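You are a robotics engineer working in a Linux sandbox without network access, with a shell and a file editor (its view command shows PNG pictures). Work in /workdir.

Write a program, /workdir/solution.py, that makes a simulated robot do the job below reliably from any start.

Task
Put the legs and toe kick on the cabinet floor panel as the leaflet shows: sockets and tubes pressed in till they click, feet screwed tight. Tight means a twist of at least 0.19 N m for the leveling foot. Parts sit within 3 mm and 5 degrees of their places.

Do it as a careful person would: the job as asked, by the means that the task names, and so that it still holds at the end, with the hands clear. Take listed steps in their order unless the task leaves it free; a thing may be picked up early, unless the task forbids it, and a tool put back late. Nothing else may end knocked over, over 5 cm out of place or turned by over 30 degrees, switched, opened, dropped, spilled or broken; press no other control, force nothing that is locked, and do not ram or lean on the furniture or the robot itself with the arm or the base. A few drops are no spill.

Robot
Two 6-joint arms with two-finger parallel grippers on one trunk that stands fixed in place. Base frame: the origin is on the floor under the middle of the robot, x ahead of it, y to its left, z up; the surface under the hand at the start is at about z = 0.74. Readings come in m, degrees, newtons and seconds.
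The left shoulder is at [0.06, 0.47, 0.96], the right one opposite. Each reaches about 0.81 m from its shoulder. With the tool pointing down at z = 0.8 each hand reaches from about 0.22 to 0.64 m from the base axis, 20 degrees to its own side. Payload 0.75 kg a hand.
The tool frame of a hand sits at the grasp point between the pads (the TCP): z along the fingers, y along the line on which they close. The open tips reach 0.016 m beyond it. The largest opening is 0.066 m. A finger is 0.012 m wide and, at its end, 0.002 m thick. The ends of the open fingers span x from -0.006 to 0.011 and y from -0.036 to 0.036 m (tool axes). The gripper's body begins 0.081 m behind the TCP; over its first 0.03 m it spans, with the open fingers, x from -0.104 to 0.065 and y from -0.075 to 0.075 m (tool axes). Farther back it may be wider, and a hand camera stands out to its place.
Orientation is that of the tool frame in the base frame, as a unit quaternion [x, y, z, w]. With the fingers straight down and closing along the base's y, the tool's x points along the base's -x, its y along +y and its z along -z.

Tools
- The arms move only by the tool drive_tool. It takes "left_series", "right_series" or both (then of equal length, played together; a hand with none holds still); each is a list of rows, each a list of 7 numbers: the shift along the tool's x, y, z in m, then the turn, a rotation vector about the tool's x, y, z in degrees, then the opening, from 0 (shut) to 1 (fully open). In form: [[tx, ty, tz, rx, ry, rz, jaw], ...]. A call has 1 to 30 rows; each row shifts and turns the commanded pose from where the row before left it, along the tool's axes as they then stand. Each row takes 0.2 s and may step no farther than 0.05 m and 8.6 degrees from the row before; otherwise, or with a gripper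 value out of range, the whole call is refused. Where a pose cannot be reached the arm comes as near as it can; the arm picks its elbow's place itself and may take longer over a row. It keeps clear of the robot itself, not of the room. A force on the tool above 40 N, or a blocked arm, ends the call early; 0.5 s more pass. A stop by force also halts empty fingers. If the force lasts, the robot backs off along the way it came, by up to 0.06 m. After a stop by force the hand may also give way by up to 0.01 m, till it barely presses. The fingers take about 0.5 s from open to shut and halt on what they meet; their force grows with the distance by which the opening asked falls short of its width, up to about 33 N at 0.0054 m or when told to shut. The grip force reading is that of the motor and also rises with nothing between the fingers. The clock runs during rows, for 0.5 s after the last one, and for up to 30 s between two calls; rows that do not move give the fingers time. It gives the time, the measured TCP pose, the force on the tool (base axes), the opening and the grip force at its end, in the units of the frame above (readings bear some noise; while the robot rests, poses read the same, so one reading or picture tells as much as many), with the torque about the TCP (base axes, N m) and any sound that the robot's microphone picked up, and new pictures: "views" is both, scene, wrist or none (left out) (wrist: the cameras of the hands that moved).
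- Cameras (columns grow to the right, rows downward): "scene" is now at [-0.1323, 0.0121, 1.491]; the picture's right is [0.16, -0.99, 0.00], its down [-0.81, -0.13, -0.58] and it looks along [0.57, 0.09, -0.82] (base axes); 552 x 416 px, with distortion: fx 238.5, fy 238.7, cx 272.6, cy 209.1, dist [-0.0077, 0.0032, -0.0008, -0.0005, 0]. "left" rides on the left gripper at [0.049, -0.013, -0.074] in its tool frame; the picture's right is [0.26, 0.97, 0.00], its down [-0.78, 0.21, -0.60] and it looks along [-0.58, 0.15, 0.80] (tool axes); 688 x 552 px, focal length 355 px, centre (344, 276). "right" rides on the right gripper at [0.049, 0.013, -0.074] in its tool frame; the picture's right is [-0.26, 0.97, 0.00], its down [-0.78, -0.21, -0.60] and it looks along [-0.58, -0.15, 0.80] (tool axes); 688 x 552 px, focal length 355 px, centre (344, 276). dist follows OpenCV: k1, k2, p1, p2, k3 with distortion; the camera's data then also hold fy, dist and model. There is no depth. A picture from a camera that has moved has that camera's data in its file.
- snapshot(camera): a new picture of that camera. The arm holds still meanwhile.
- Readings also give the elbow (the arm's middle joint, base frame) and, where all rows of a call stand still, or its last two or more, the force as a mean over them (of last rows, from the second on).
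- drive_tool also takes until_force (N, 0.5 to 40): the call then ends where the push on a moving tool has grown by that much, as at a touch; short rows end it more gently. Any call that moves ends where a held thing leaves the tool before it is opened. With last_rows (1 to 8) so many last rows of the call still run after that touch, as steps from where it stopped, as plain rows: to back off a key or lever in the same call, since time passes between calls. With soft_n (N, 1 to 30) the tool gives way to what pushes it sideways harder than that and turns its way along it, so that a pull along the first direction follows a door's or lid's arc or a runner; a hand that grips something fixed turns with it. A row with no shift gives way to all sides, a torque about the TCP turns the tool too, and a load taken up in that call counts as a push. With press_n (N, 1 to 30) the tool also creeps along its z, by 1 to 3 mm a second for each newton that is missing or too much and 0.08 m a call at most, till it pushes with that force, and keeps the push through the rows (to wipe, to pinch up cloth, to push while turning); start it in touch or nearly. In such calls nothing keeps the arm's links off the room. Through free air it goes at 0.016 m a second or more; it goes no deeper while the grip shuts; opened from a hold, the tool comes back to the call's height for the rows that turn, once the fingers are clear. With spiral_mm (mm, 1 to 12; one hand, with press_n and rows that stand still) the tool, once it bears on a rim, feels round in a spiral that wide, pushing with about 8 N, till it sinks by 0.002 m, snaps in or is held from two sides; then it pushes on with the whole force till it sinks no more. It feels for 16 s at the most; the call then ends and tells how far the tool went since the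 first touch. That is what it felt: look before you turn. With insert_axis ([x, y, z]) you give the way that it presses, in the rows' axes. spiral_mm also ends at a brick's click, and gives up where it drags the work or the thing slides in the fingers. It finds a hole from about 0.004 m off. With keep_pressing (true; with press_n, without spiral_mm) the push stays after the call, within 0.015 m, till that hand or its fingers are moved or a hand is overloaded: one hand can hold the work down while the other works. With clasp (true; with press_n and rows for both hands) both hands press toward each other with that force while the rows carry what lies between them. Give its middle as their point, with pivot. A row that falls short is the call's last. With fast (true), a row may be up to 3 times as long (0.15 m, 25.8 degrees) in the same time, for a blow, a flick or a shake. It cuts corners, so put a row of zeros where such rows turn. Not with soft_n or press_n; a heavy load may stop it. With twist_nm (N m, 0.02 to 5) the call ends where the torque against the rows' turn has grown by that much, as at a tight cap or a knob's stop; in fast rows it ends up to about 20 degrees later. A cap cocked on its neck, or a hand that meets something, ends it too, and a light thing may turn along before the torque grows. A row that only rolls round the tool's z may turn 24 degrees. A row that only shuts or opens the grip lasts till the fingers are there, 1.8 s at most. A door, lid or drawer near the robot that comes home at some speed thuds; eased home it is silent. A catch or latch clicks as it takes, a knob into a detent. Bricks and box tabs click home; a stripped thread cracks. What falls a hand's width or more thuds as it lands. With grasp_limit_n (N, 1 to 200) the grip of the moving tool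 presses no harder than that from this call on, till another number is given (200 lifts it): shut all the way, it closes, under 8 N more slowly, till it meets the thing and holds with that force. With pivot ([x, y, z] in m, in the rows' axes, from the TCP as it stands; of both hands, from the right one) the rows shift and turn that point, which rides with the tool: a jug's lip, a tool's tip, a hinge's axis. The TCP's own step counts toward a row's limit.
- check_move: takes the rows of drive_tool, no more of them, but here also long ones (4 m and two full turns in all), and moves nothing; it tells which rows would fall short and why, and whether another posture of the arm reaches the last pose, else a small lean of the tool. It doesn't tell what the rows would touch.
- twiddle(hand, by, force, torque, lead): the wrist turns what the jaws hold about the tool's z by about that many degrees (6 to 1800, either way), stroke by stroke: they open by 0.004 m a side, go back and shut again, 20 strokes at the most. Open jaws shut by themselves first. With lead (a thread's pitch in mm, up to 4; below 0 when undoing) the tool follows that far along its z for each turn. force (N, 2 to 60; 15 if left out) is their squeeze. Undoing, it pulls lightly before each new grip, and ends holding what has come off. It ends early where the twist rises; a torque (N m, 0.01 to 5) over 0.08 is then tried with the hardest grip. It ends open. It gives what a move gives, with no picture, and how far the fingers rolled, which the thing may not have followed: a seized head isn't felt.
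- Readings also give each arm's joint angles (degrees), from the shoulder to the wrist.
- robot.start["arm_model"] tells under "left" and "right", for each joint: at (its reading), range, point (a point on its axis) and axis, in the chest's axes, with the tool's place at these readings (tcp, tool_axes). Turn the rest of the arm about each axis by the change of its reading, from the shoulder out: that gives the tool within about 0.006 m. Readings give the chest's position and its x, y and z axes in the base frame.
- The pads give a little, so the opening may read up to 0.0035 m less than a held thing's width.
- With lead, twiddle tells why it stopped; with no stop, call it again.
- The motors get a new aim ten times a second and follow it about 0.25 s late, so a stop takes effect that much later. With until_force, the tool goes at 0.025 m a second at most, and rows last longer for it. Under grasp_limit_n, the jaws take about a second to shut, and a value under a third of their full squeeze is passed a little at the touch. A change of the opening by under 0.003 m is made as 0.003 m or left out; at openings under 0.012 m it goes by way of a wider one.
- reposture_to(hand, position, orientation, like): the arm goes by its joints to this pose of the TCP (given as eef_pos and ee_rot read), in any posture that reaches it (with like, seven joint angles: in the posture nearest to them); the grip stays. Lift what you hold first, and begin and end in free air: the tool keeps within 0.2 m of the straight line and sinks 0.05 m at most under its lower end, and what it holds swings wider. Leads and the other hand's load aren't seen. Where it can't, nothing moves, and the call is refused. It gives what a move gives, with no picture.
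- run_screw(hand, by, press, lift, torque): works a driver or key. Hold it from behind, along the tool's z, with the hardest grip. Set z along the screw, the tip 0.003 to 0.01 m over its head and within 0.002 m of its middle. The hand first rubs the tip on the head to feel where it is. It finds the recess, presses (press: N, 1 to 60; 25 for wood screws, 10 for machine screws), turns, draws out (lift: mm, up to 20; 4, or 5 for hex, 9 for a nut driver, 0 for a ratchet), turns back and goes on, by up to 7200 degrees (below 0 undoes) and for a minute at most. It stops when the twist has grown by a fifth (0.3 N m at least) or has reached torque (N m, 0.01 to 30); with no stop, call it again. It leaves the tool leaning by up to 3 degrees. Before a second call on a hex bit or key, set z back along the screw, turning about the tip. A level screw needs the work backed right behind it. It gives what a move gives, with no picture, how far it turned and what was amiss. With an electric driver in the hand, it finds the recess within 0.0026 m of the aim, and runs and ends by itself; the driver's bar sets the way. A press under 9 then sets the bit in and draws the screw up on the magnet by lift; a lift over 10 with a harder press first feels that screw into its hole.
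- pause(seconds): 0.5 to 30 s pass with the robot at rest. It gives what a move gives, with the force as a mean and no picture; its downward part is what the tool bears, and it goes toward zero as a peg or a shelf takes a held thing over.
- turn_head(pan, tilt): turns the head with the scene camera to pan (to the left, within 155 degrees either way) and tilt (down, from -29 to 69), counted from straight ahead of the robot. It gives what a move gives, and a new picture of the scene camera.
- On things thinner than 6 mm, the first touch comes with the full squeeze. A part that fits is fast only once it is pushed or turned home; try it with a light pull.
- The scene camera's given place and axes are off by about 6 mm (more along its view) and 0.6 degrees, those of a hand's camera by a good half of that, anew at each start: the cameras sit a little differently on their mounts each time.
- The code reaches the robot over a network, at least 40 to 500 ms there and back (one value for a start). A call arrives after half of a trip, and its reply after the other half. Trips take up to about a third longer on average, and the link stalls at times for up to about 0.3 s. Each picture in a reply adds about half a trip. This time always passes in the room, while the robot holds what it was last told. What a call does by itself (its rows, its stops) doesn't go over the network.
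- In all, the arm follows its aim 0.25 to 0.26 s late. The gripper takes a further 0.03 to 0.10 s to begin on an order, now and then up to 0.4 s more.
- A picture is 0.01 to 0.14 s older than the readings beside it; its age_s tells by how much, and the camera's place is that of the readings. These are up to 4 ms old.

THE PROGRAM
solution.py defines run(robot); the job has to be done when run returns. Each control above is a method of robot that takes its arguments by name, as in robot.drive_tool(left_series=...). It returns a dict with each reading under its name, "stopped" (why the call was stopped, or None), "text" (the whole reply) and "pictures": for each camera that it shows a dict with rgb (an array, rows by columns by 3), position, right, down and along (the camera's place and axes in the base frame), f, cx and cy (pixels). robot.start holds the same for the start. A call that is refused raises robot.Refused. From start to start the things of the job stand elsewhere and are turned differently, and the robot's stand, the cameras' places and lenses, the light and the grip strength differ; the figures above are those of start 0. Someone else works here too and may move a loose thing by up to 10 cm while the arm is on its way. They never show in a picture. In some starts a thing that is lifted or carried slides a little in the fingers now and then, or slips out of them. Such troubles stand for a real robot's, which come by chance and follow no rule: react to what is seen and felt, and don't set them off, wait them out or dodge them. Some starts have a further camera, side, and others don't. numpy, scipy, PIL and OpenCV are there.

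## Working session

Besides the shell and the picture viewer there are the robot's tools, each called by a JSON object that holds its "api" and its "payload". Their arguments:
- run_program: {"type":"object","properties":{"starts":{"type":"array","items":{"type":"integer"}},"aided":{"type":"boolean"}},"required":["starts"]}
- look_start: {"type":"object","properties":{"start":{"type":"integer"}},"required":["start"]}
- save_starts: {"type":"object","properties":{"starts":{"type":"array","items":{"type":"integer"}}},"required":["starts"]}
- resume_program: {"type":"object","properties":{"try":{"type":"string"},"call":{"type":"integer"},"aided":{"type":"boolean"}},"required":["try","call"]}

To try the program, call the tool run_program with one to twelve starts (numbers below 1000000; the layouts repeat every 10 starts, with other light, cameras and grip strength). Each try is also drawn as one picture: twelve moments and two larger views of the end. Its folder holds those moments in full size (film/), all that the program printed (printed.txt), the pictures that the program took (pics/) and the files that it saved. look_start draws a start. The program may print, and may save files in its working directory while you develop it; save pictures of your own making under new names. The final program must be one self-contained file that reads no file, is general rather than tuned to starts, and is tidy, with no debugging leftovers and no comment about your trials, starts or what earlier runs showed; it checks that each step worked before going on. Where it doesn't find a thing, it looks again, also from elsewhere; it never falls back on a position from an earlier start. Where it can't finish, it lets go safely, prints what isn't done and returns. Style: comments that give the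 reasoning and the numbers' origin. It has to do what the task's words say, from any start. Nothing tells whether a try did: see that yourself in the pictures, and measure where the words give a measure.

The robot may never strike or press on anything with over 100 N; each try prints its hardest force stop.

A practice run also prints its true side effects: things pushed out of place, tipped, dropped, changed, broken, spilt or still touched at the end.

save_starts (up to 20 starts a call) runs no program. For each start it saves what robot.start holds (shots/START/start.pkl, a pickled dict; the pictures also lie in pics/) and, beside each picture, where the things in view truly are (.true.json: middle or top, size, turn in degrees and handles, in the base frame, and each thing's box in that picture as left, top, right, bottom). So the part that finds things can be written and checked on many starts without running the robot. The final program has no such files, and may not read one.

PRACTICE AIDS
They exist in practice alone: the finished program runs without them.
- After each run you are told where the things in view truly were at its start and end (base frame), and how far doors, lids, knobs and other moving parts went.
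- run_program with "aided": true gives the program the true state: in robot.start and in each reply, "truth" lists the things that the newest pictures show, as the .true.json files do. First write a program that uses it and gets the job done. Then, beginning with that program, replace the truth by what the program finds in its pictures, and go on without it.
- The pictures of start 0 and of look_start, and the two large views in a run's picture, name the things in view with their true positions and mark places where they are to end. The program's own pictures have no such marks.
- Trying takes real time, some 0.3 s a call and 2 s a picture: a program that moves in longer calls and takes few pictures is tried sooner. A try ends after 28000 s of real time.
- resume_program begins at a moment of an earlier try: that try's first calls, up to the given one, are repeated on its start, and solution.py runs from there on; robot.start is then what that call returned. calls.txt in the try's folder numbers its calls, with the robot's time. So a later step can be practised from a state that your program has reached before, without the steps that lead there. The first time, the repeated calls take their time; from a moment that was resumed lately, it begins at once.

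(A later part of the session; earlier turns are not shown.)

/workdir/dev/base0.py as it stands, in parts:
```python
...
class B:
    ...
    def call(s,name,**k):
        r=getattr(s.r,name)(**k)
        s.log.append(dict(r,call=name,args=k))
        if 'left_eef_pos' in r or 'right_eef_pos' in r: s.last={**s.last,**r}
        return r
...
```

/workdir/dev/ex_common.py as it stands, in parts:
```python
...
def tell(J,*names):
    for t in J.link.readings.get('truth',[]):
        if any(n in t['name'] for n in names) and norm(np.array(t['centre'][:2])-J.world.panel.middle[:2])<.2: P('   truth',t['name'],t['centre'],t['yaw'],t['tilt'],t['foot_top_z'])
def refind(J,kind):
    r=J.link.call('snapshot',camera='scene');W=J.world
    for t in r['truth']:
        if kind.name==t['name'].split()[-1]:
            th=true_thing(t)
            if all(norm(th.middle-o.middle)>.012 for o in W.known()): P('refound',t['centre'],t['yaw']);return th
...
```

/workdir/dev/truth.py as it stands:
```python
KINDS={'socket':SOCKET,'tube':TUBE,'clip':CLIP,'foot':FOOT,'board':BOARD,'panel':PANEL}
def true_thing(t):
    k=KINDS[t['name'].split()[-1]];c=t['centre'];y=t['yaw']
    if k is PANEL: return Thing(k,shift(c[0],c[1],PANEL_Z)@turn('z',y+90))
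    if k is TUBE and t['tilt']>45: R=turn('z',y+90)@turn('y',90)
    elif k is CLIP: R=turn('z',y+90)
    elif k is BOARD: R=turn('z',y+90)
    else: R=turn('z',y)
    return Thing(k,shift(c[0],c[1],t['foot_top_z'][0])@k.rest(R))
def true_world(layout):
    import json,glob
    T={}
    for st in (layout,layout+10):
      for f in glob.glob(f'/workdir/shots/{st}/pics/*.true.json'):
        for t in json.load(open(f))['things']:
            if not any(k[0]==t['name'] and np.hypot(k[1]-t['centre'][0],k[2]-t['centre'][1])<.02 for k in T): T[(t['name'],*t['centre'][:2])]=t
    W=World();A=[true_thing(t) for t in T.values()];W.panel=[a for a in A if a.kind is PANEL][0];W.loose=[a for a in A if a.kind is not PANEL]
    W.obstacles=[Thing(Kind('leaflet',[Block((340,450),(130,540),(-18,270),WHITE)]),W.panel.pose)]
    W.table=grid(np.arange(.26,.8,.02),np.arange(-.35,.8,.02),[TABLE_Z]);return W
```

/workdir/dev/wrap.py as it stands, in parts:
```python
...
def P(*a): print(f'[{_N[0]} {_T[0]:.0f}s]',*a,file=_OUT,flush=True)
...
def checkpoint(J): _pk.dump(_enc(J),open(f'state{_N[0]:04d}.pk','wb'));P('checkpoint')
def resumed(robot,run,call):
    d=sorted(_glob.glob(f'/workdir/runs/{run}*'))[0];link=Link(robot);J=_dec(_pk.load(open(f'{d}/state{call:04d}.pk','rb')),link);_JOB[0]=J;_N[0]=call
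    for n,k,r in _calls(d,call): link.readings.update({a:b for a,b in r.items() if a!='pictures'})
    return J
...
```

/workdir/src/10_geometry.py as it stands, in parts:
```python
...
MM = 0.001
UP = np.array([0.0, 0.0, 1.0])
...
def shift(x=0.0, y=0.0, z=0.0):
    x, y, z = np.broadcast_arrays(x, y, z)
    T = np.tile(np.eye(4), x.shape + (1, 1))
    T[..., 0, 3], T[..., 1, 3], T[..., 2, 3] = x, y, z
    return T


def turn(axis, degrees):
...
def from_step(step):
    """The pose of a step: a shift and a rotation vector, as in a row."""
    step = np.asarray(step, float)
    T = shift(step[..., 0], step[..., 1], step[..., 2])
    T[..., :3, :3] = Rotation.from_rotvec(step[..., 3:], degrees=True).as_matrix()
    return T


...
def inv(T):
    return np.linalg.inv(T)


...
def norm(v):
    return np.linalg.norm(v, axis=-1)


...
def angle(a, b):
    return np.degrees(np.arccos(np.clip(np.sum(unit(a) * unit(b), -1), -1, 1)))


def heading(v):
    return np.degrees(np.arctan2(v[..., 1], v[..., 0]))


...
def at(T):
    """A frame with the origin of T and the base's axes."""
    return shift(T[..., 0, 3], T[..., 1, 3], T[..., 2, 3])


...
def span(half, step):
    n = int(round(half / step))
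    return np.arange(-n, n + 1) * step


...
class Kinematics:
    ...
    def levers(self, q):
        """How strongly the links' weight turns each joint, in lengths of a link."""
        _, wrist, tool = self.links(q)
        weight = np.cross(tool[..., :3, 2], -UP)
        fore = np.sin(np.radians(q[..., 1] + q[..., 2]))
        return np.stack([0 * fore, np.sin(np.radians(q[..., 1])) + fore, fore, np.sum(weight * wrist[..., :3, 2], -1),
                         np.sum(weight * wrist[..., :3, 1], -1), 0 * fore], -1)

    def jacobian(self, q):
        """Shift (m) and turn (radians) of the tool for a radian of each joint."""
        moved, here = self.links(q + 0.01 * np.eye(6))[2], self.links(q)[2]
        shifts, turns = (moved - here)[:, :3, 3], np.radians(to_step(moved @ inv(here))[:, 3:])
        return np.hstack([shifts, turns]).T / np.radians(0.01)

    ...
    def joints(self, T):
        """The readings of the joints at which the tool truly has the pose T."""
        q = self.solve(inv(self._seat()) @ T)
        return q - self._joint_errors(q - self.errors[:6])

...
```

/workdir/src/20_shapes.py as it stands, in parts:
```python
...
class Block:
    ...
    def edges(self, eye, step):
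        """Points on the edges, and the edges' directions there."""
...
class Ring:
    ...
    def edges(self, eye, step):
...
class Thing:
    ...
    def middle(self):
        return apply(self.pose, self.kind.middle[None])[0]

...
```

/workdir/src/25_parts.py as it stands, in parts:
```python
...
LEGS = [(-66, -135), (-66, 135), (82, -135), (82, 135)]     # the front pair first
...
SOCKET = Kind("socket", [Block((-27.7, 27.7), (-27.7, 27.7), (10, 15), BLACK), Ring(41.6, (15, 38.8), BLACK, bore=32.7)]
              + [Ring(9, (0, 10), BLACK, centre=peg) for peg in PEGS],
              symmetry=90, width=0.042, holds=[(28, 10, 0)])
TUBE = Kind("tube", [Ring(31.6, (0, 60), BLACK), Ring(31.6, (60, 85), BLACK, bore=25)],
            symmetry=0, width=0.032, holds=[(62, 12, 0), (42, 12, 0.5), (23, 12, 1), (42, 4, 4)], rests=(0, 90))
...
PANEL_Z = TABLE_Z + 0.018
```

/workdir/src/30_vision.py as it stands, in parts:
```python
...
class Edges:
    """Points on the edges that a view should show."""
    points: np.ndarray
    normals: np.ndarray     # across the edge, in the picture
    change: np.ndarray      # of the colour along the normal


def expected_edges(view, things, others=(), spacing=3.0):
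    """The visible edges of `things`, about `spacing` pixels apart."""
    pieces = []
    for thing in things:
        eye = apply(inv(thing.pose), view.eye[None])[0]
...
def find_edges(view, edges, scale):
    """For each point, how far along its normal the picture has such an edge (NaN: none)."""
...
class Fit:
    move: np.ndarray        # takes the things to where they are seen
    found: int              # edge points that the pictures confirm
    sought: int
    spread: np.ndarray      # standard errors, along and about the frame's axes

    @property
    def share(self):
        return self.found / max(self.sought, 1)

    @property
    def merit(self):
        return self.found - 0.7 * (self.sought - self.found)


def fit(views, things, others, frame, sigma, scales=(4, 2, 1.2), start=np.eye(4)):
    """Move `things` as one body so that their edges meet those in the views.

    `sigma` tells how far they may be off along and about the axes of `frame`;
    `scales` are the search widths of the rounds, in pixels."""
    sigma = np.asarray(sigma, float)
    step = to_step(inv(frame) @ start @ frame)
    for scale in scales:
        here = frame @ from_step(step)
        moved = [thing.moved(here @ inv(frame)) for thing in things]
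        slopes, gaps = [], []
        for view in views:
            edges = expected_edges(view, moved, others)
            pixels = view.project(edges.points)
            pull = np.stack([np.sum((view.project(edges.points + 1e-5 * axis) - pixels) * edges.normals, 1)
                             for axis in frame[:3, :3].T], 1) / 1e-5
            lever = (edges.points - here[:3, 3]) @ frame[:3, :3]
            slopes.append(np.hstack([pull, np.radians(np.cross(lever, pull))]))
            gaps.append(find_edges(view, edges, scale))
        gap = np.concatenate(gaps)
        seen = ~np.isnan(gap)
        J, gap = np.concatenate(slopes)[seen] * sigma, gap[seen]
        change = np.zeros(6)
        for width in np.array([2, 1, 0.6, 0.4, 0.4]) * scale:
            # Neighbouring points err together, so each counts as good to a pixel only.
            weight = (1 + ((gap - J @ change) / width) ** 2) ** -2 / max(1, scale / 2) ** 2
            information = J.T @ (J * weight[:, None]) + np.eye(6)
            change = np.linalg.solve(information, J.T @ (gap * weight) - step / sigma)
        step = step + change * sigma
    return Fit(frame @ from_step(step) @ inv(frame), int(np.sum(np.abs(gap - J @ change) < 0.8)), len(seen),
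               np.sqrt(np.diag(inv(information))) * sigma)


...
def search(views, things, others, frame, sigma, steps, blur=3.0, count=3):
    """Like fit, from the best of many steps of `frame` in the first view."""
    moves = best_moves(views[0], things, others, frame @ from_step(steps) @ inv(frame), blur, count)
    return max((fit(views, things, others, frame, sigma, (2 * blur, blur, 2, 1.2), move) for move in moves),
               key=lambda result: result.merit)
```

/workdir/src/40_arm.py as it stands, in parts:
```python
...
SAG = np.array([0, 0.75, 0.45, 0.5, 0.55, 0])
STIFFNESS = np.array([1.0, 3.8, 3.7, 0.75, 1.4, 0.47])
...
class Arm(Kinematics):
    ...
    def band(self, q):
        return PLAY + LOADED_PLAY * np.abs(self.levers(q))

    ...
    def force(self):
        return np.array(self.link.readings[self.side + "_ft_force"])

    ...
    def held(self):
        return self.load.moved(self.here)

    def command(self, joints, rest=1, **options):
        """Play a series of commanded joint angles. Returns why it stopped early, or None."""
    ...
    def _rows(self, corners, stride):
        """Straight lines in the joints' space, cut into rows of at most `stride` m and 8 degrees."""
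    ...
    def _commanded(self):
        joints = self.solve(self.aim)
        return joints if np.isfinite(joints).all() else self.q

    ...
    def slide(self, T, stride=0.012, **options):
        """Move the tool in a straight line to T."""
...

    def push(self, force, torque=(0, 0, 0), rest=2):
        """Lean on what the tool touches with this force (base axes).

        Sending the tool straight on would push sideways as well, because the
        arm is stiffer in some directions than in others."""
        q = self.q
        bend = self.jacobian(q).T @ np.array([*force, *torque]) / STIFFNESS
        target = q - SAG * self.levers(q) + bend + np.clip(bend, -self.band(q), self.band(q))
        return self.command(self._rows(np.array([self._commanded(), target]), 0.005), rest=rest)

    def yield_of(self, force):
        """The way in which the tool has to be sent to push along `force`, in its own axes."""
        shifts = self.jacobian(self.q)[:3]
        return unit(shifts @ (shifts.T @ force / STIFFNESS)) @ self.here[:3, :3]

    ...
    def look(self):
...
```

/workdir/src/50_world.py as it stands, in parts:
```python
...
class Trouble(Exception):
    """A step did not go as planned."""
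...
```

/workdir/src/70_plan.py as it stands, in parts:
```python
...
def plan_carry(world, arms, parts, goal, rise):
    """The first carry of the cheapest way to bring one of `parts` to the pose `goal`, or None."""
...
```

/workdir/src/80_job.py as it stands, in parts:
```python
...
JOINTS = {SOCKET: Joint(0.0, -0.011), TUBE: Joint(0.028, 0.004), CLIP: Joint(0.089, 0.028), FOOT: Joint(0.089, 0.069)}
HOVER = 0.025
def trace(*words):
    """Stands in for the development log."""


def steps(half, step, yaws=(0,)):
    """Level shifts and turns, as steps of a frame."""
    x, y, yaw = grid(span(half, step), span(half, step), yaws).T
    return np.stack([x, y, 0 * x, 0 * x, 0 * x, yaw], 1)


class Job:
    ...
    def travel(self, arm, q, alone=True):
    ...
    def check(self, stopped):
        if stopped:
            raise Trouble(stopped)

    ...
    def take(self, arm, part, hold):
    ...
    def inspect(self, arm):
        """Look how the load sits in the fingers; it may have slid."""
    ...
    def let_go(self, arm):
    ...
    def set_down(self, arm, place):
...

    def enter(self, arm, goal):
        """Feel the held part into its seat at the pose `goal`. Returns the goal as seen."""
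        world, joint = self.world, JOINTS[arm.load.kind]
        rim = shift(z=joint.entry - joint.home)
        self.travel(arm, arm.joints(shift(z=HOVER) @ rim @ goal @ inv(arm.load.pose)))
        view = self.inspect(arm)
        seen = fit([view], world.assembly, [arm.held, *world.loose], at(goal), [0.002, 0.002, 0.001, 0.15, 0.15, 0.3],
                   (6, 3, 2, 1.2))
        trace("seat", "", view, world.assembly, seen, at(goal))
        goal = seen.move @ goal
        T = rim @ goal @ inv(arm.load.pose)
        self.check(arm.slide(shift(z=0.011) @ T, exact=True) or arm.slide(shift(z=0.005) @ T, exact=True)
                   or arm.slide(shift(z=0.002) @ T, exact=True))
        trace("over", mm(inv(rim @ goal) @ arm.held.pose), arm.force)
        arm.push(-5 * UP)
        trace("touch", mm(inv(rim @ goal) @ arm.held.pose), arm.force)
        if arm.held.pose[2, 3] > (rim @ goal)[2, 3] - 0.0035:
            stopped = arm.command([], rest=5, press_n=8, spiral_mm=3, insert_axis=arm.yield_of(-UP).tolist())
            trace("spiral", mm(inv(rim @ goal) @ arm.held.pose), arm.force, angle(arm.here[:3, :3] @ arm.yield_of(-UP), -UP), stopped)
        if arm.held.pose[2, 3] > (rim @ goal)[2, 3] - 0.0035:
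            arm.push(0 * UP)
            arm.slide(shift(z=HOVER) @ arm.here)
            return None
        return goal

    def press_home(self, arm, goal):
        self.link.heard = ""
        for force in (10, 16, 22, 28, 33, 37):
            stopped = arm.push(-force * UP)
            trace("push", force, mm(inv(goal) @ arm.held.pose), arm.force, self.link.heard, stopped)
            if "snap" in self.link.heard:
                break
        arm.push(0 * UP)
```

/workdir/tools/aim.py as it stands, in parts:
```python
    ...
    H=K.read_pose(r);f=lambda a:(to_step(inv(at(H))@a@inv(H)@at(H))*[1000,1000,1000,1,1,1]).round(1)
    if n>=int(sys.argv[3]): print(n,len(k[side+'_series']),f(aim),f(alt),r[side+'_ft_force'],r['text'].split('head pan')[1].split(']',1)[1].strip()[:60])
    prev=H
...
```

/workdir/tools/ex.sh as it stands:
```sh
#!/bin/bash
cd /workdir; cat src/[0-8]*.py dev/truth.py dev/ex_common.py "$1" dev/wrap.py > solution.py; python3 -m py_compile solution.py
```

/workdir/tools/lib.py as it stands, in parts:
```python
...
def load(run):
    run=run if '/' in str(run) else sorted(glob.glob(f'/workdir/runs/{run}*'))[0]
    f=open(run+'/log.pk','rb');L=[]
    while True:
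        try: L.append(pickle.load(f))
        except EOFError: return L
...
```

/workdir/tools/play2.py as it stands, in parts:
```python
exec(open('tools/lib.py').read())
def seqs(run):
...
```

```bash
cd /workdir; cut -c1-170 runs/009_start4/out.txt | grep -v checkpoint
```

```text
[118 280s] == socket 2 left cost 1.7 True tilts 10.0 10.0
[120 283s] take socket share 0.50 n 207 [ 2.4  0.1 -1.1 -0.   0.   0.6]
[122 288s] at grasp [-0.5  0.4  0.   0.2  0.2  0. ] [-6.4  5.7  0.9]
[126 292s] held socket share 0.48 n 271 [ 0.1  0.6  0.8  0.1 -0.4 -0.6]
[126 292s] seat  share 0.93 n 113 [-1.4 -0.3  0.2  0.1 -0.  -0.4]
[129 297s] over [ 1.1  0.5  0.3  0.3 -0.2  0.2] [0.2 0.8 1.7]
[130 299s] touch [ 0.9  0.5 -1.4  0.1 -0.2  0.1] [-2.   3.7  5. ]
[131 316s] spiral [  7.8   8.2 -10.   -0.1   0.1  -3.1] [ 0.   5.7 12.5] 27.48775681016519 None
[132 319s] push 10 [ 7.7  8.1  0.7 -0.1 -0.1 -3.1] [ 4.9 -0.4 20.5]   None
[133 320s] push 16 [ 7.8  8.1  0.5 -0.  -0.2 -3.2] [ 1.6  3.7 23.7]    None
[134 322s] push 22 [ 7.3  7.9 -0.3  0.1 -0.3 -3.1] [ 1.   3.4 28. ]     None
[135 324s] push 28 [ 7.3  7.9 -0.5  0.1 -0.3 -3.1] [ 5.  -0.1 34. ]     snap None
[139 333s] after  share 0.16 n 34 [ 0.6  2.7 -3.9 -0.2  0.3  0. ]
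[139 333s]    truth cabinet floor panel [0.411, 0.231, 0.749] -92.0 0 [0.74, 0.758]
[139 333s]    truth leg socket [0.35, 0.369, 0.767] 178.0 1 [0.747, 0.787]
[139 333s]    truth leg socket [0.498, 0.363, 0.767] 178.0 1 [0.747, 0.787]
[139 333s]    truth leg socket [0.488, 0.093, 0.767] 88.0 0 [0.747, 0.786]
[139 333s]    truth leg socket [0.34, 0.099, 0.767] 88.0 1 [0.747, 0.787]
[139 333s] == tube 2 left cost 8.1 True tilts 40.0 50.0
[141 338s] take tube share 0.79 n 206 [ 3.4 -2.4 -1.1  0.2  0.   0.4]
[144 345s] at grasp [-0.3 -0.4  0.2  0.   0.4  0.6] [ 0.2  1.9 -2.7]
[148 354s] held tube share 0.29 n 73 [-1.8  1.2 -4.5  0.5 -0.   0. ]
[148 354s] seat  share 0.44 n 122 [-4.   5.6  0.1  0.  -0.  -0.6]
[151 359s] over [ 0.3  0.7  1.2  0.  -0.1  0.1] [-7.5  2.8  1. ]
[152 361s] touch [-1.  -0.6 -4.5 -0.3  0.3  0.1] [-2.6  1.7  5.1]
[153 363s] push 10 [-1.  -0.  19.  -0.1  0.1 -0.1] [ 0.4  1.2 14.3]   None
[154 365s] push 16 [-1.3  0.3 19.  -0.1  0.1 -0.1] [-2.5  1.2 21.5]    None
[155 366s] push 22 [-1.3  0.3 18.9 -0.1  0.1 -0.2] [-5.7  1.6 28.2]     None
[156 368s] push 28 [-1.4  0.3 18.8 -0.   0.1 -0.3] [ 3.6 -2.1 36.7]      None
[157 370s] push 33 [-1.1  0.1 19.1  0.1  0.1 -0.4] [-0.9 -0.1  0.1]       stopped in row 4 (left hand): the force on the tool passed its limit at 42 N (the readings are f
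[158 374s] push 37 [-1.  -0.  19.3  0.4  0.4 -0.4] [-1.1  0.1 -0.5]        stopped in row 19 (left hand): the force on the tool passed its limit at 42 N (the readings are
[162 380s] after  share 0.18 n 37 [-2.1 -3.5 -1.7  0.2 -0.3 -0. ]
[162 380s]    truth cabinet floor panel [0.411, 0.231, 0.749] -92.0 0 [0.74, 0.758]
[162 380s]    truth leg tube [0.44, 0.075, 0.789] 80.0 65 [0.751, 0.828]
[162 380s] == tube 3 left cost 7.0 True tilts 50.0 40.0
[164 389s] take tube share 0.74 n 172 [ 4.9 -0.3  0.1 -0.  -0.1  0.7]
[166 394s] at grasp [ 0.6  0.6  0.3  0.1 -0.2  0.3] [-2.8  7.1  2.7]
[170 404s] held tube share 0.32 n 59 [-1.3  0.1 -0.8  0.   0.8 -0. ]
[170 404s] seat  share 0.72 n 359 [-5.6  5.2  0.4  0.  -0.1 -0.7]
[173 409s] over [ 2.6  0.8  1.6  0.1 -0.4 -0.3] [-0.7 -0.8  1.4]
[174 411s] touch [ 3.1 -0.3 -1.3 -0.2 -0.6 -0.3] [-5.8  0.2  4.1]
[175 428s] spiral [ 2.4 -0.2 -2.5  0.7  0.3  0.4] [9.1 0.4 9.7] 19.619511185972975 None
[179 433s] held tube share 0.36 n 66 [ 0.3  0.1  0.4 -0.1 -0.8 -0. ]
[179 433s] seat  share 0.74 n 378 [-6.   5.3  0.5  0.  -0.1 -0.7]
[182 438s] over [-0.4  0.3  1.6 -0.  -0.3 -0.2] [-8.   1.3  0.6]
[183 440s] touch [-0.6 -1.4 -2.6 -0.7 -0.3 -0.3] [-4.   0.2  2.5]
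[184 459s] spiral [ -0.1  -3.1 -24.7   0.5  -0.6   0.3] [-3.3 -5.7  9.8] 20.6521677273581 None
[185 461s] push 10 [-0.1 -3.2 -0.8  0.4 -0.6  0.4] [-6.9 -6.7 16. ]   None
[186 463s] push 16 [-0.3 -3.4 -0.9  0.3 -0.6  0.3] [-1.3 -7.4 23.2]    None
[187 464s] push 22 [-0.4 -3.5 -1.3  0.2 -0.4  0.2] [-3.6 -8.  28.3]     None
[188 466s] push 28 [-0.2 -3.2 -1.4  0.2 -0.2  0.1] [-3.5 -7.6 37. ]      None
[189 467s] push 33 [-0.9 -3.4 -3.2  0.   0.2 -0.1] [-4.7 -7.9 38.8]       None
[190 469s] push 37 [-1.8 -3.5 -6.1 -0.2  1.  -0.3] [4.5 0.6 3.2]        stopped in row 4 (left hand): the force on the tool passed its limit at 40 N (the readings are fro
[194 474s] after  share 0.38 n 86 [-0.3 -0.3 -2.6  2.1  1.7 -0.2]
[194 474s]    truth cabinet floor panel [0.409, 0.232, 0.749] -92.0 0 [0.74, 0.758]
[194 474s]    truth leg tube [0.44, 0.076, 0.789] 81.0 65 [0.751, 0.827]
[194 474s]    truth leg tube [0.495, 0.364, 0.805] 133.0 180 [0.763, 0.848]
[194 474s] real 331 cpu 8
```

View /workdir/runs/009_start4/film.png

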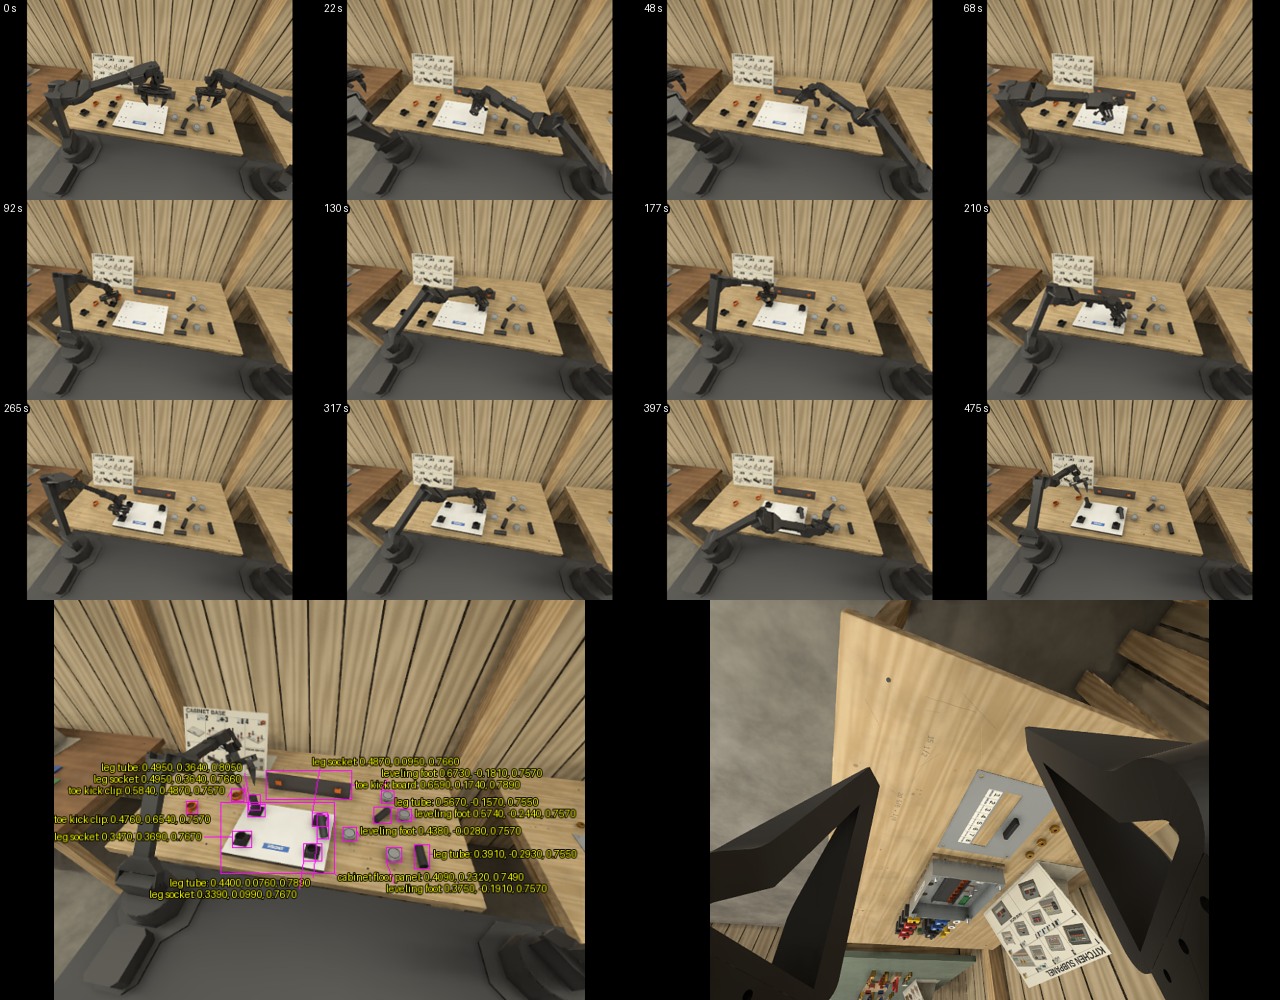

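```bash
cd /workdir; cat tools/mont.py; python3 -c "
import sys,glob,cv2,numpy as np
f=['d0141take','d0148held','d0148seat','d0164take','d0179held','d0194after']
im=[cv2.imread('runs/009_start4/'+x+'.jpg') for x in f]
cv2.imwrite('v/a.jpg',np.vstack([np.hstack(im[:3]),np.hstack(im[3:])]))"
```

```text
import sys,cv2,numpy as np
def mont(files,out,cols=3,scale=1.0,crop=None):
    ims=[]
    for f in files:
        im=cv2.imread(f) if isinstance(f,str) else f
        if crop: im=im[crop[1]:crop[3],crop[0]:crop[2]]
        im=cv2.resize(im,None,fx=scale,fy=scale,interpolation=cv2.INTER_CUBIC if scale>1 else cv2.INTER_AREA)
        if isinstance(f,str): cv2.putText(im,f[-28:],(3,14),0,0.45,(0,255,255),1)
        ims.append(im)
    h=max(i.shape[0] for i in ims);w=max(i.shape[1] for i in ims)
    rows=(len(ims)+cols-1)//cols
    M=np.zeros((rows*h,cols*w,3),np.uint8)
    for k,i in enumerate(ims): M[k//cols*h:k//cols*h+i.shape[0],k%cols*w:k%cols*w+i.shape[1]]=i
    cv2.imwrite(out,M)
if __name__=='__main__':
    mont(sys.argv[4:],sys.argv[1],int(sys.argv[2]),float(sys.argv[3]))
```

View /workdir/v/a.jpg

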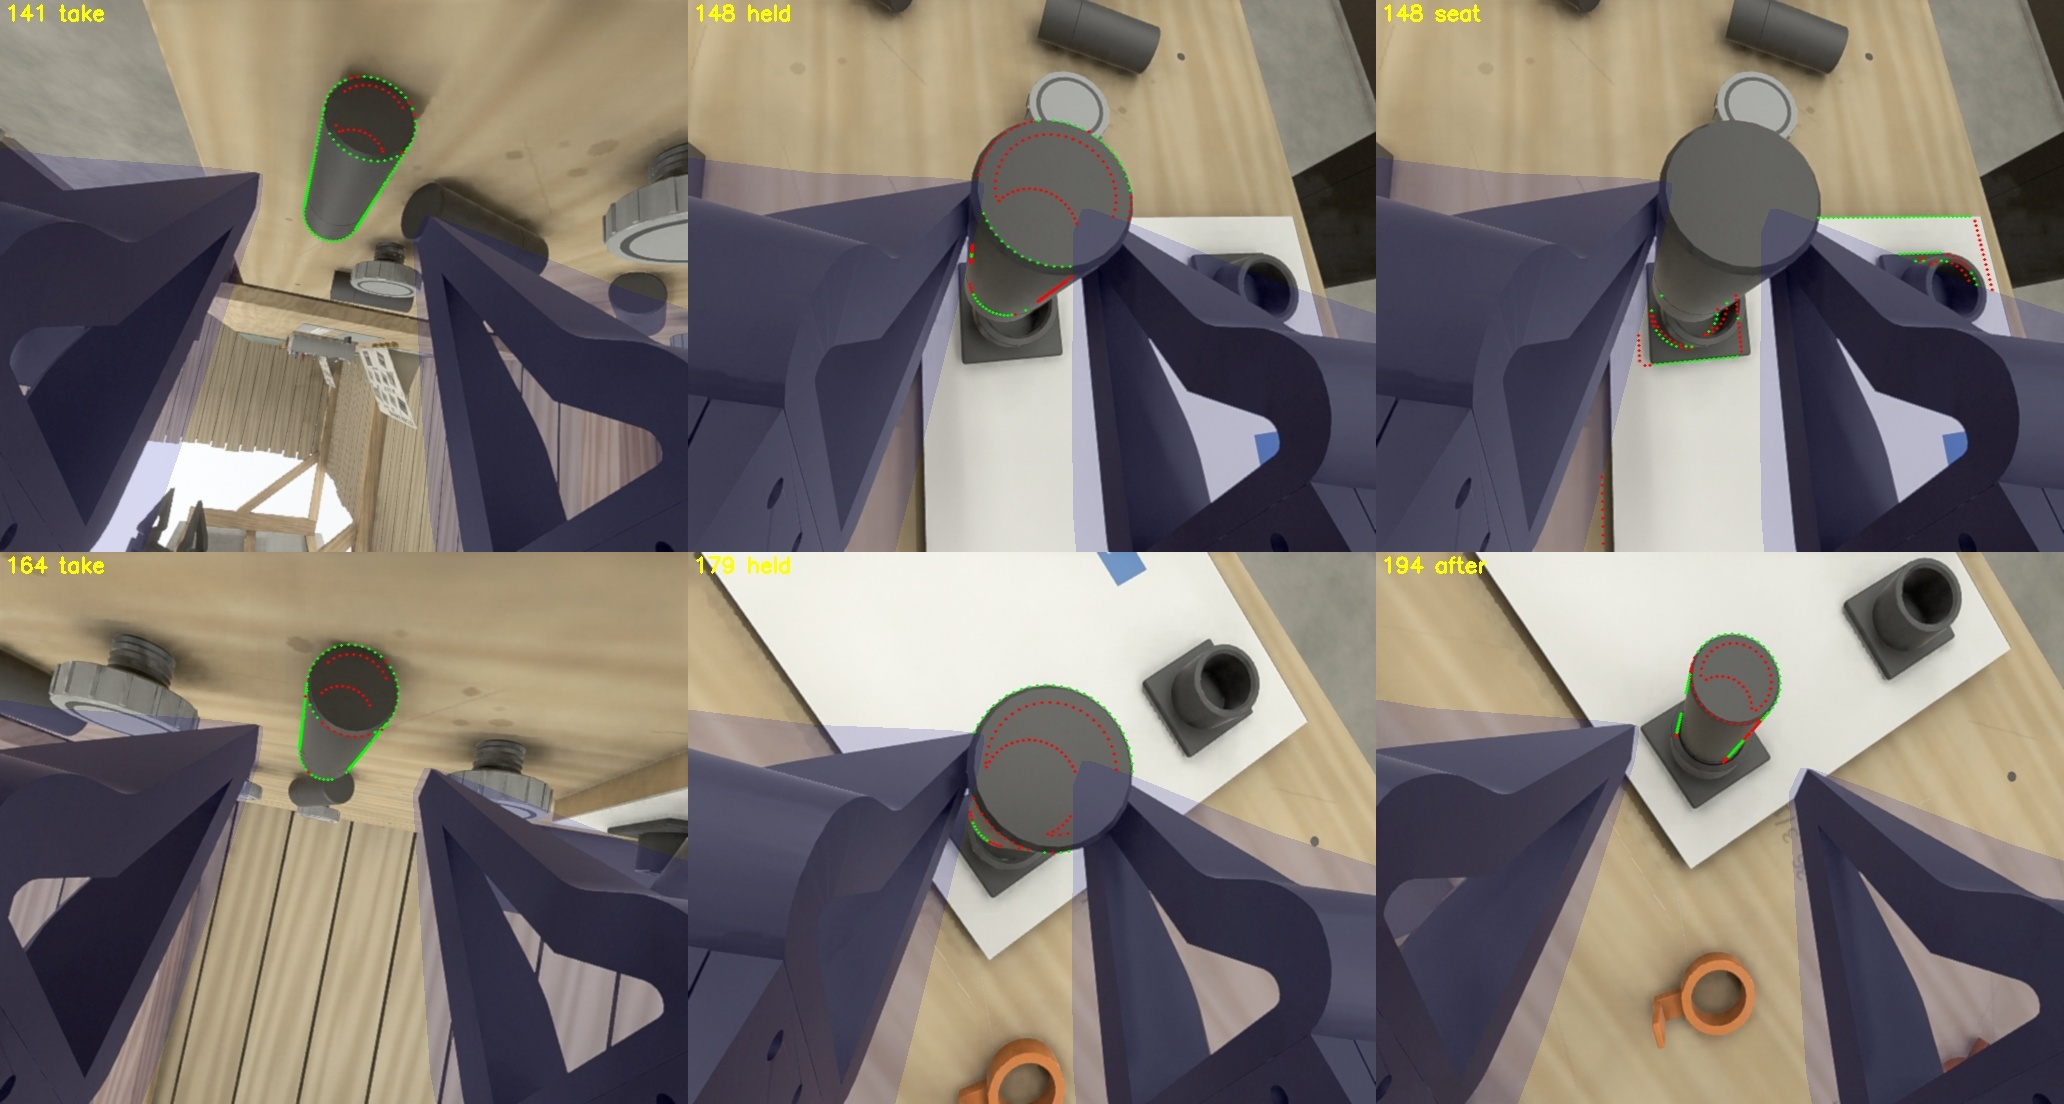

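```bash
cd /workdir; python3 - <<'E'
p='dev/truth.py';s=open(p).read()
s=s.replace("R=turn('z',y+90)@turn('y',90)","R=turn('z',y-90)@turn('y',90)");open(p,'w').write(s)
p='src/30_vision.py';s=open(p).read()
s=s.replace('''    change: np.ndarray      # of the colour along the normal
''','''    change: np.ndarray      # of the colour along the normal

    @property
    def trust(self):
        """Faint edges, as between two black faces, come and go with the light."""
        return np.clip(norm(self.change) / 130, 0, 1) ** 1.5
''')
s=s.replace("found: int              # edge points that the pictures confirm\n    sought: int","found: float            # edge points that the pictures confirm, weighed by their trust\n    sought: float")
s=s.replace("slopes, gaps = [], []","slopes, gaps, trusts = [], [], []")
s=s.replace('''            gaps.append(find_edges(view, edges, scale))
        gap = np.concatenate(gaps)
''','''            gaps.append(find_edges(view, edges, scale))
            trusts.append(edges.trust)
        gap, trust = np.concatenate(gaps), np.concatenate(trusts)
''')
s=s.replace("weight = (1 + ((gap","weight = trust[seen] * (1 + ((gap")
s=s.replace('''    return Fit(frame @ from_step(step) @ inv(frame), int(np.sum(np.abs(gap - J @ change) < 0.8)), len(seen),
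''','''    return Fit(frame @ from_step(step) @ inv(frame), trust[seen] @ (np.abs(gap - J @ change) < scale * 0.8), trust.sum(),
''')
open(p,'w').write(s)
p='src/80_job.py';s=open(p).read()
a=s.index('    def enter(');b=s.index('    def press_home')
s=s[:a]+'''    def sight_seat(self, view, goal, others):
        """The move that takes the assembly to where the view shows it. The panel lies loose and may have slid."""
        world = self.world
        seen = fit([view], world.assembly, others, at(goal), [0.003, 0.003, 0.001, 0.15, 0.15, 0.5], (6, 3, 2, 1.2))
        if seen.share < 0.75:
            wider = search([view], world.assembly, others, at(goal), [0.02, 0.02, 0.001, 0.15, 0.15, 3],
                           steps(0.024, 0.002, span(4, 2)), blur=4)
            seen = max(seen, wider, key=lambda result: result.merit)
        trace("seat", "", view, world.assembly, seen, at(goal))
        if seen.share < 0.45:
            raise Trouble("the panel is not where it was")
        pose = seen.move @ world.panel.pose
        world.panel.pose = shift(*pose[:2, 3], PANEL_Z) @ turn("z", heading(pose[:3, 0]))
        return seen.move

    def approach(self, arm, goal):
        """Bring the held part over its seat at the pose `goal`. Returns the goal as seen."""
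        joint = JOINTS[arm.load.kind]
        self.travel(arm, arm.joints(shift(z=HOVER + joint.entry - joint.home) @ goal @ inv(arm.load.pose)))
        view = self.inspect(arm)
        return self.sight_seat(view, goal, [arm.held, *self.world.loose]) @ goal

    def lower(self, arm, rim):
        T = rim @ inv(arm.load.pose)
        for height in (0.011, 0.006, 0.003):
            self.check(arm.slide(shift(z=height) @ T, exact=True))

'''+s[b:]
open(p,'w').write(s)
p='src/40_arm.py';s=open(p).read()
a=s.index('    def push(');b=s.index('    def yield_of')
s=s[:a]+'''    def push(self, forces, rest=2):
        """Lean on what the tool touches with a force (base axes), or with a series of them.

        Sending the tool straight on would push sideways as well, because the
        arm is stiffer in some directions than in others."""
        q = self.q
        bends = np.atleast_2d(forces) @ self.jacobian(q)[:3] / STIFFNESS
        targets = q - SAG * self.levers(q) + bends + np.clip(bends, -self.band(q), self.band(q))
        return self.command([*self._rows(np.array([self._commanded(), targets[0]]), 0.006), *targets[1:]], rest=rest)

'''+s[b:]
open(p,'w').write(s)
E
cat > dev/ex6.py <<'E'
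def hops(J,kind,leg,offs):
    W=J.world;j=JOINTS[kind];goal=W.panel.pose@shift(*np.array(LEGS[leg])*MM,j.home)
    for k in range(3):
        c=plan_carry(W,J.arms,[p for p in W.loose if p.kind is kind],goal,j.entry-j.home+HOVER);A=c.arm;J.kind=kind
        P('==',kind.name,leg,A.side,'cost %.1f'%c.cost,c.final,'tilts',angle((c.part.pose@c.hold)[:3,2],-UP).round(),angle((c.place@c.hold)[:3,2],-UP).round())
        J.take(A,c.part,c.hold)
        if c.final: break
        J.set_down(A,c.place)
    checkpoint(J);place=inv(W.panel.pose)@c.place
    for i,(dx,dy) in enumerate(offs):
        if i%4==0: goal=J.approach(A,W.panel.pose@place);rim=shift(z=j.entry-j.home)@goal
        e=lambda:((A.held.pose-rim)[:3,3]*1000).round(1)
        J.lower(A,shift(dx*MM,dy*MM)@rim);o=[(dx,dy),e()]
        A.push(-5*UP);o+=[e(),A.force[2]]
        for amp in (1.5,3):
            if e()[2]<-4: break
            a=np.radians(np.arange(13)*60);r=amp*np.minimum(1,np.arange(13)/2)*(np.arange(13)<12)
            A.push(np.c_[r*np.cos(a),r*np.sin(a),-5+0*a]);o+=[amp,e()]
        P(*o)
        if i==len(offs)-1 and e()[2]<-4: break
        A.push(0*UP,rest=0);A.slide(shift(z=.02)@rim@inv(A.load.pose),.02)
    return A,goal,place
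def run(robot):
    J=resumed(robot,'008',118);W=J.world
    for A in J.arms: A.checks=0
    for t in W.loose:
        if t.kind is TUBE: t.pose=t.pose@shift(z=.085)@turn('x',180)
    W.loose=[t for t in W.loose if norm(t.middle[:2]-[.317,-.077])>.12 or t.kind is not TUBE or norm(t.middle[:2]-[.398,-.106])<.01]
    s=W.fitted.pop(0);W.loose.append(Thing(SOCKET,shift(.504,.078,PANEL_Z)@turn('z',91)))
    W.loose.append(refind(J,TUBE))
    offs=[(0,0),(1.5,0),(-1.5,0),(0,1.5),(0,-1.5),(3,0),(-3,0),(0,3),(0,-3),(1,1),(-1,-1),(0,0)]
    for kind,leg in((SOCKET,2),(TUBE,3)):
        A,goal,place=hops(J,kind,leg,offs)
        J.press_home(A,goal);J.let_go(A);W.fitted.append(Thing(kind,place));A.look();tell(J,kind.name,'panel');checkpoint(J)
E
tools/ex.sh dev/ex6.py
```

```text
(no output)
```

{"api": "resume_program", "payload": {"try": "008_start4", "call": 118, "aided": true}}

```text
start 4: the program ran to its end; ended at 575 s after 136 calls; force stops 0; side effects: none; picture: runs/010_start4/film.png
truly, at the start (base frame, m): cabinet floor panel middle [0.419, 0.224, 0.749], turned -91.0 degrees; toe kick clip middle [0.584, 0.487, 0.757], turned 70.0 degrees; toe kick clip middle [0.476, 0.654, 0.757], turned -71.0 degrees; toe kick board middle [0.659, 0.174, 0.789], turned 88.0 degrees; leg socket middle [0.294, 0.499, 0.759], turned 173.0 degrees; leg tube middle [0.317, -0.077, 0.755], turned 1.0 degrees; leveling foot middle [0.438, -0.028, 0.757], turned 90.0 degrees; leg socket middle [0.385, 0.468, 0.759], turned 170.0 degrees; leg tube middle [0.567, -0.157, 0.755], turned 52.0 degrees; leveling foot middle [0.375, -0.191, 0.757], turned -173.0 degrees; leg socket middle [0.492, 0.5, 0.759], turned 173.0 degrees; leg tube middle [0.398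, -0.106, 0.755], turned 71.0 degrees; leveling foot middle [0.574, -0.244, 0.757], turned -3.0 degrees; leg socket middle [0.367, 0.686, 0.759], turned 164.0 degrees; leg tube middle [0.391, -0.293, 0.755], turned -84.0 degrees; leveling foot middle [0.673, -0.181, 0.757], turned 78.0 degrees
truly, at the end (base frame, m): cabinet floor panel middle [0.414, 0.229, 0.749], turned -92.0 degrees; toe kick clip middle [0.584, 0.487, 0.757], turned 70.0 degrees; toe kick clip middle [0.476, 0.654, 0.757], turned -71.0 degrees; toe kick board middle [0.659, 0.174, 0.789], turned 88.0 degrees; leg tube middle [0.317, -0.077, 0.755], turned 1.0 degrees; leveling foot middle [0.438, -0.028, 0.757], turned 90.0 degrees; leg socket middle [0.501, 0.361, 0.767], turned 178.0 degrees; leg tube middle [0.567, -0.157, 0.755], turned 52.0 degrees; leveling foot middle [0.375, -0.191, 0.757], turned -173.0 degrees; leg socket middle [0.492, 0.091, 0.767], turned 88.0 degrees; leg tube middle [0.256, -0.17, 0.756], turned -134.0 degrees; leveling foot middle [0.574, -0.244, 0.757], turned -3.0 degrees; leg socket middle [0.344, 0.096, 0.767], turned 88.0 degrees; leg tube middle [0.391, -0.293, 0.755], turned -84.0 degrees; leveling foot middle [0.673, -0.181, 0.757], turned 78.0 degrees
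CRASH Traceback (most recent call last):
  File "solution.py", line 1320, in run
    try: _run(_Logged(robot))
         ~~~~^^^^^^^^^^^^^^^^
  File "solution.py", line 1248, in run
    A,goal,place=hops(J,kind,leg,offs)
                 ~~~~^^^^^^^^^^^^^^^^^
  File "solution.py", line 1221, in hops
    J.take(A,c.part,c.hold)
    ~~~~~~^^^^^^^^^^^^^^^^^
  File "solution.py", line 1077, in take
    raise Trouble(f"the fingers missed the {kind.name}")
<run_path>.Trouble: the fingers missed the tube
```

```bash
cd /workdir; cut -c1-170 runs/010_start4/out.txt | grep -v checkpoint
```

```text
[119 280s] refound [0.317, -0.077, 0.755] 1.0
[119 280s] == socket 2 left cost 1.7 True tilts 10.0 10.0
[121 284s] take socket share 0.80 n 159 [ 2.7  0.  -1.4 -0.   0.   0.6]
[123 289s] at grasp [-0.   0.7 -0.4  0.1  0.   0.1] [-6.3  5.8  2. ]
[127 293s] held socket share 0.79 n 240 [-0.3  0.7  1.2 -0.4 -0.3 -0.3]
[127 293s] seat  share 0.97 n 94 [-1.4 -0.6  0.1  0.  -0.  -0.4]
[133 308s] (0, 0) [-0.4 -1.   2.5] [-2.8  1.3  0.2] 6.6 1.5 [-3.   1.2 -0.1] 3 [-4.   0.8 -0.3]
[141 325s] (1.5, 0) [1.7 0.7 3.6] [-0.9  1.7 -0.9] 3.6 1.5 [-0.6  1.4 -2.5] 3 [-0.6  1.3 -5.4]
[149 342s] (-1.5, 0) [-1.4 -0.1  3.8] [-2.   3.6 -0.6] 4.3 1.5 [-1.9  2.9 -1.8] 3 [-2.2  2.5 -4. ]
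[157 359s] (0, 1.5) [-0.4  1.6  3.5] [-2.4  4.1 -0.5] 5.3 1.5 [-2.1  2.7 -2.3] 3 [-2.3  2.9 -5. ]
[161 363s] held socket share 0.78 n 234 [ 0.  -0.1  0.1 -0.1 -3.1  2.1]
[161 363s] seat  share 0.99 n 96 [-1.8  1.9  0.   0.  -0.  -0.2]
[167 378s] (0, -1.5) [-3.2  0.2  0.1] [-2.5 -0.3 -0.1] 6.6 1.5 [-2.6 -0.2 -0.4] 3 [-0.7  0.7 -1.7]
[175 395s] (3, 0) [1.8 0.4 1.4] [-0.2  1.6 -1.4] 7.6 1.5 [-0.5  0.7 -3.3] 3 [-0.5  0.6 -4.8]
[183 412s] (-3, 0) [-2.1  0.1  2.9] [-3.8  1.4  0.2] 6.5 1.5 [-4.   1.8 -0.4] 3 [-2.7  3.  -0.6]
[191 430s] (0, 3) [1.  2.7 6.9] [-3.   6.2 -0.3] 3.3 1.5 [-3.2  6.5 -0.5] 3 [-8.4  1.9 -0.5]
[195 434s] held socket share 0.78 n 229 [-0.2 -0.2  0.4 -0.1 -2.1  3. ]
[195 434s] seat  share 1.00 n 86 [-0.7  0.3  0.   0.  -0.   0.1]
[201 449s] (0, -3) [ 1.4 -2.8  2.9] [ 0.4 -2.1 -0. ] 4.8 1.5 [ 0.  -2.  -0.1] 3 [ 0.1  0.2 -4.1]
[209 466s] (1, 1) [0.5 1.3 1.9] [-0.5  1.9 -0.9] 4.5 1.5 [-0.6  1.  -3.8] 3 [-0.6  0.8 -5.3]
[217 483s] (-1, -1) [-1.1 -2.1  3.2] [-2.1 -1.3  0.4] 6.3 1.5 [-2.5 -0.5 -0.2] 3 [-1.8  3.  -2.6]
[225 500s] (0, 0) [0.  0.7 2.6] [-1.5  2.5 -1.2] 6.8 1.5 [-1.5  2.6 -3.7] 3 [-1.5  2.7 -5.1]
[226 501s] push 10 [ 2.6  1.7  4.5  0.4 -0.7 -1.8] [-2.8  2.4 14.3]   None
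[227 503s] push 16 [ 2.7  1.5  4.   0.4 -0.7 -1.8] [-2.5  1.3 19. ]    None
[228 505s] push 22 [ 2.8  1.6 -0.1  0.2 -0.7 -1.8] [ 9.3 -7.7 25.1]    snap None
[232 512s]    truth cabinet floor panel [0.414, 0.229, 0.749] -92.0 0 [0.74, 0.758]
[232 512s]    truth leg socket [0.353, 0.366, 0.767] 178.0 1 [0.747, 0.787]
[232 512s]    truth leg socket [0.501, 0.361, 0.767] 178.0 0 [0.747, 0.786]
[232 512s]    truth leg socket [0.492, 0.091, 0.767] 88.0 1 [0.747, 0.787]
[232 512s]    truth leg socket [0.344, 0.096, 0.767] 88.0 1 [0.747, 0.787]
[232 512s] == tube 3 right cost 10.2 False tilts 0.0 0.0
[235 528s] take tube share 0.98 n 174 [ 3.8 -0.3 -1.6 -0.  -0.1  0.6]
[238 534s] at grasp [-3.   0.6 -2.  -0.5 -0.2  0.4] [ 3.   2.7 -1.9]
[242 543s] held tube share 0.95 n 148 [-0.7 -0.3 -0.1 -0.4  1.1  0.1]
[244 547s] down [-1.6  0.4  0.4 -0.3  0.2  0.2] [-0.1  0.   2.9]
[246 550s] == tube 3 left cost 6.3 True tilts 50.0 40.0
[250 569s] take tube share 0.76 n 94 [-0.8  0.2 -0.3  0.   0.   1.7]
[253 573s] at grasp [-34.1  60.9 -53.6  -4.7  -0.6  -1.6] [-0.1  6.1  2.7]
[254 575s] Traceback (most recent call last):
  File "solution.py", line 1320, in run
    try: _run(_Logged(robot))
         ~~~~^^^^^^^^^^^^^^^^
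  File "solution.py", line 1248, in run
    A,goal,place=hops(J,kind,leg,offs)
                 ~~~~^^^^^^^^^^^^^^^^^
  File "solution.py", line 1221, in hops
    J.take(A,c.part,c.hold)
    ~~~~~~^^^^^^^^^^^^^^^^^
  File "solution.py", line 1077, in take
    raise Trouble(f"the fingers missed the {kind.name}")
<run_path>.Trouble: the fingers missed the tube

[254 575s] real 409 cpu 8
```

```bash
cd /workdir; python3 - <<'E'
exec(open('tools/lib.py').read())
L=load('010')
for n,(name,k,r) in enumerate(L):
    if r['N']>=247: 
        print(r['N'],name,[(a,len(b)) for a,b in k.items() if 'series' in a],r['time'],r['left_joint angles'],r['left_eef_pos'],r['stopped'],'|',r['text'].split('head pan')[1][20:400].replace('\n',' '))
E
```

```text
247 drive_tool [('right_series', 27)] 558.5 [-55.0, -24.4, 0.0, 104.3, 0.0, 90.4, 0.1] [0.2087, 0.6823, 1.1134] None | stops so far: 1, the hardest at 42 N
248 drive_tool [('left_series', 30)] 565.4 [40.5, 23.2, 0.0, 92.1, -54.0, 48.9, 71.8] [0.5382, 0.2217, 0.9479] None | stops so far: 1, the hardest at 42 N
249 drive_tool [('left_series', 15)] 569.0 [79.5, 42.9, 0.0, 86.4, -76.3, 32.2, 100.6] [0.2699, -0.0962, 0.8232] None | stops so far: 1, the hardest at 42 NTraceback (most recent call last):
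  File "<stdin>", line 5, in <module>
KeyError: 'time'
```

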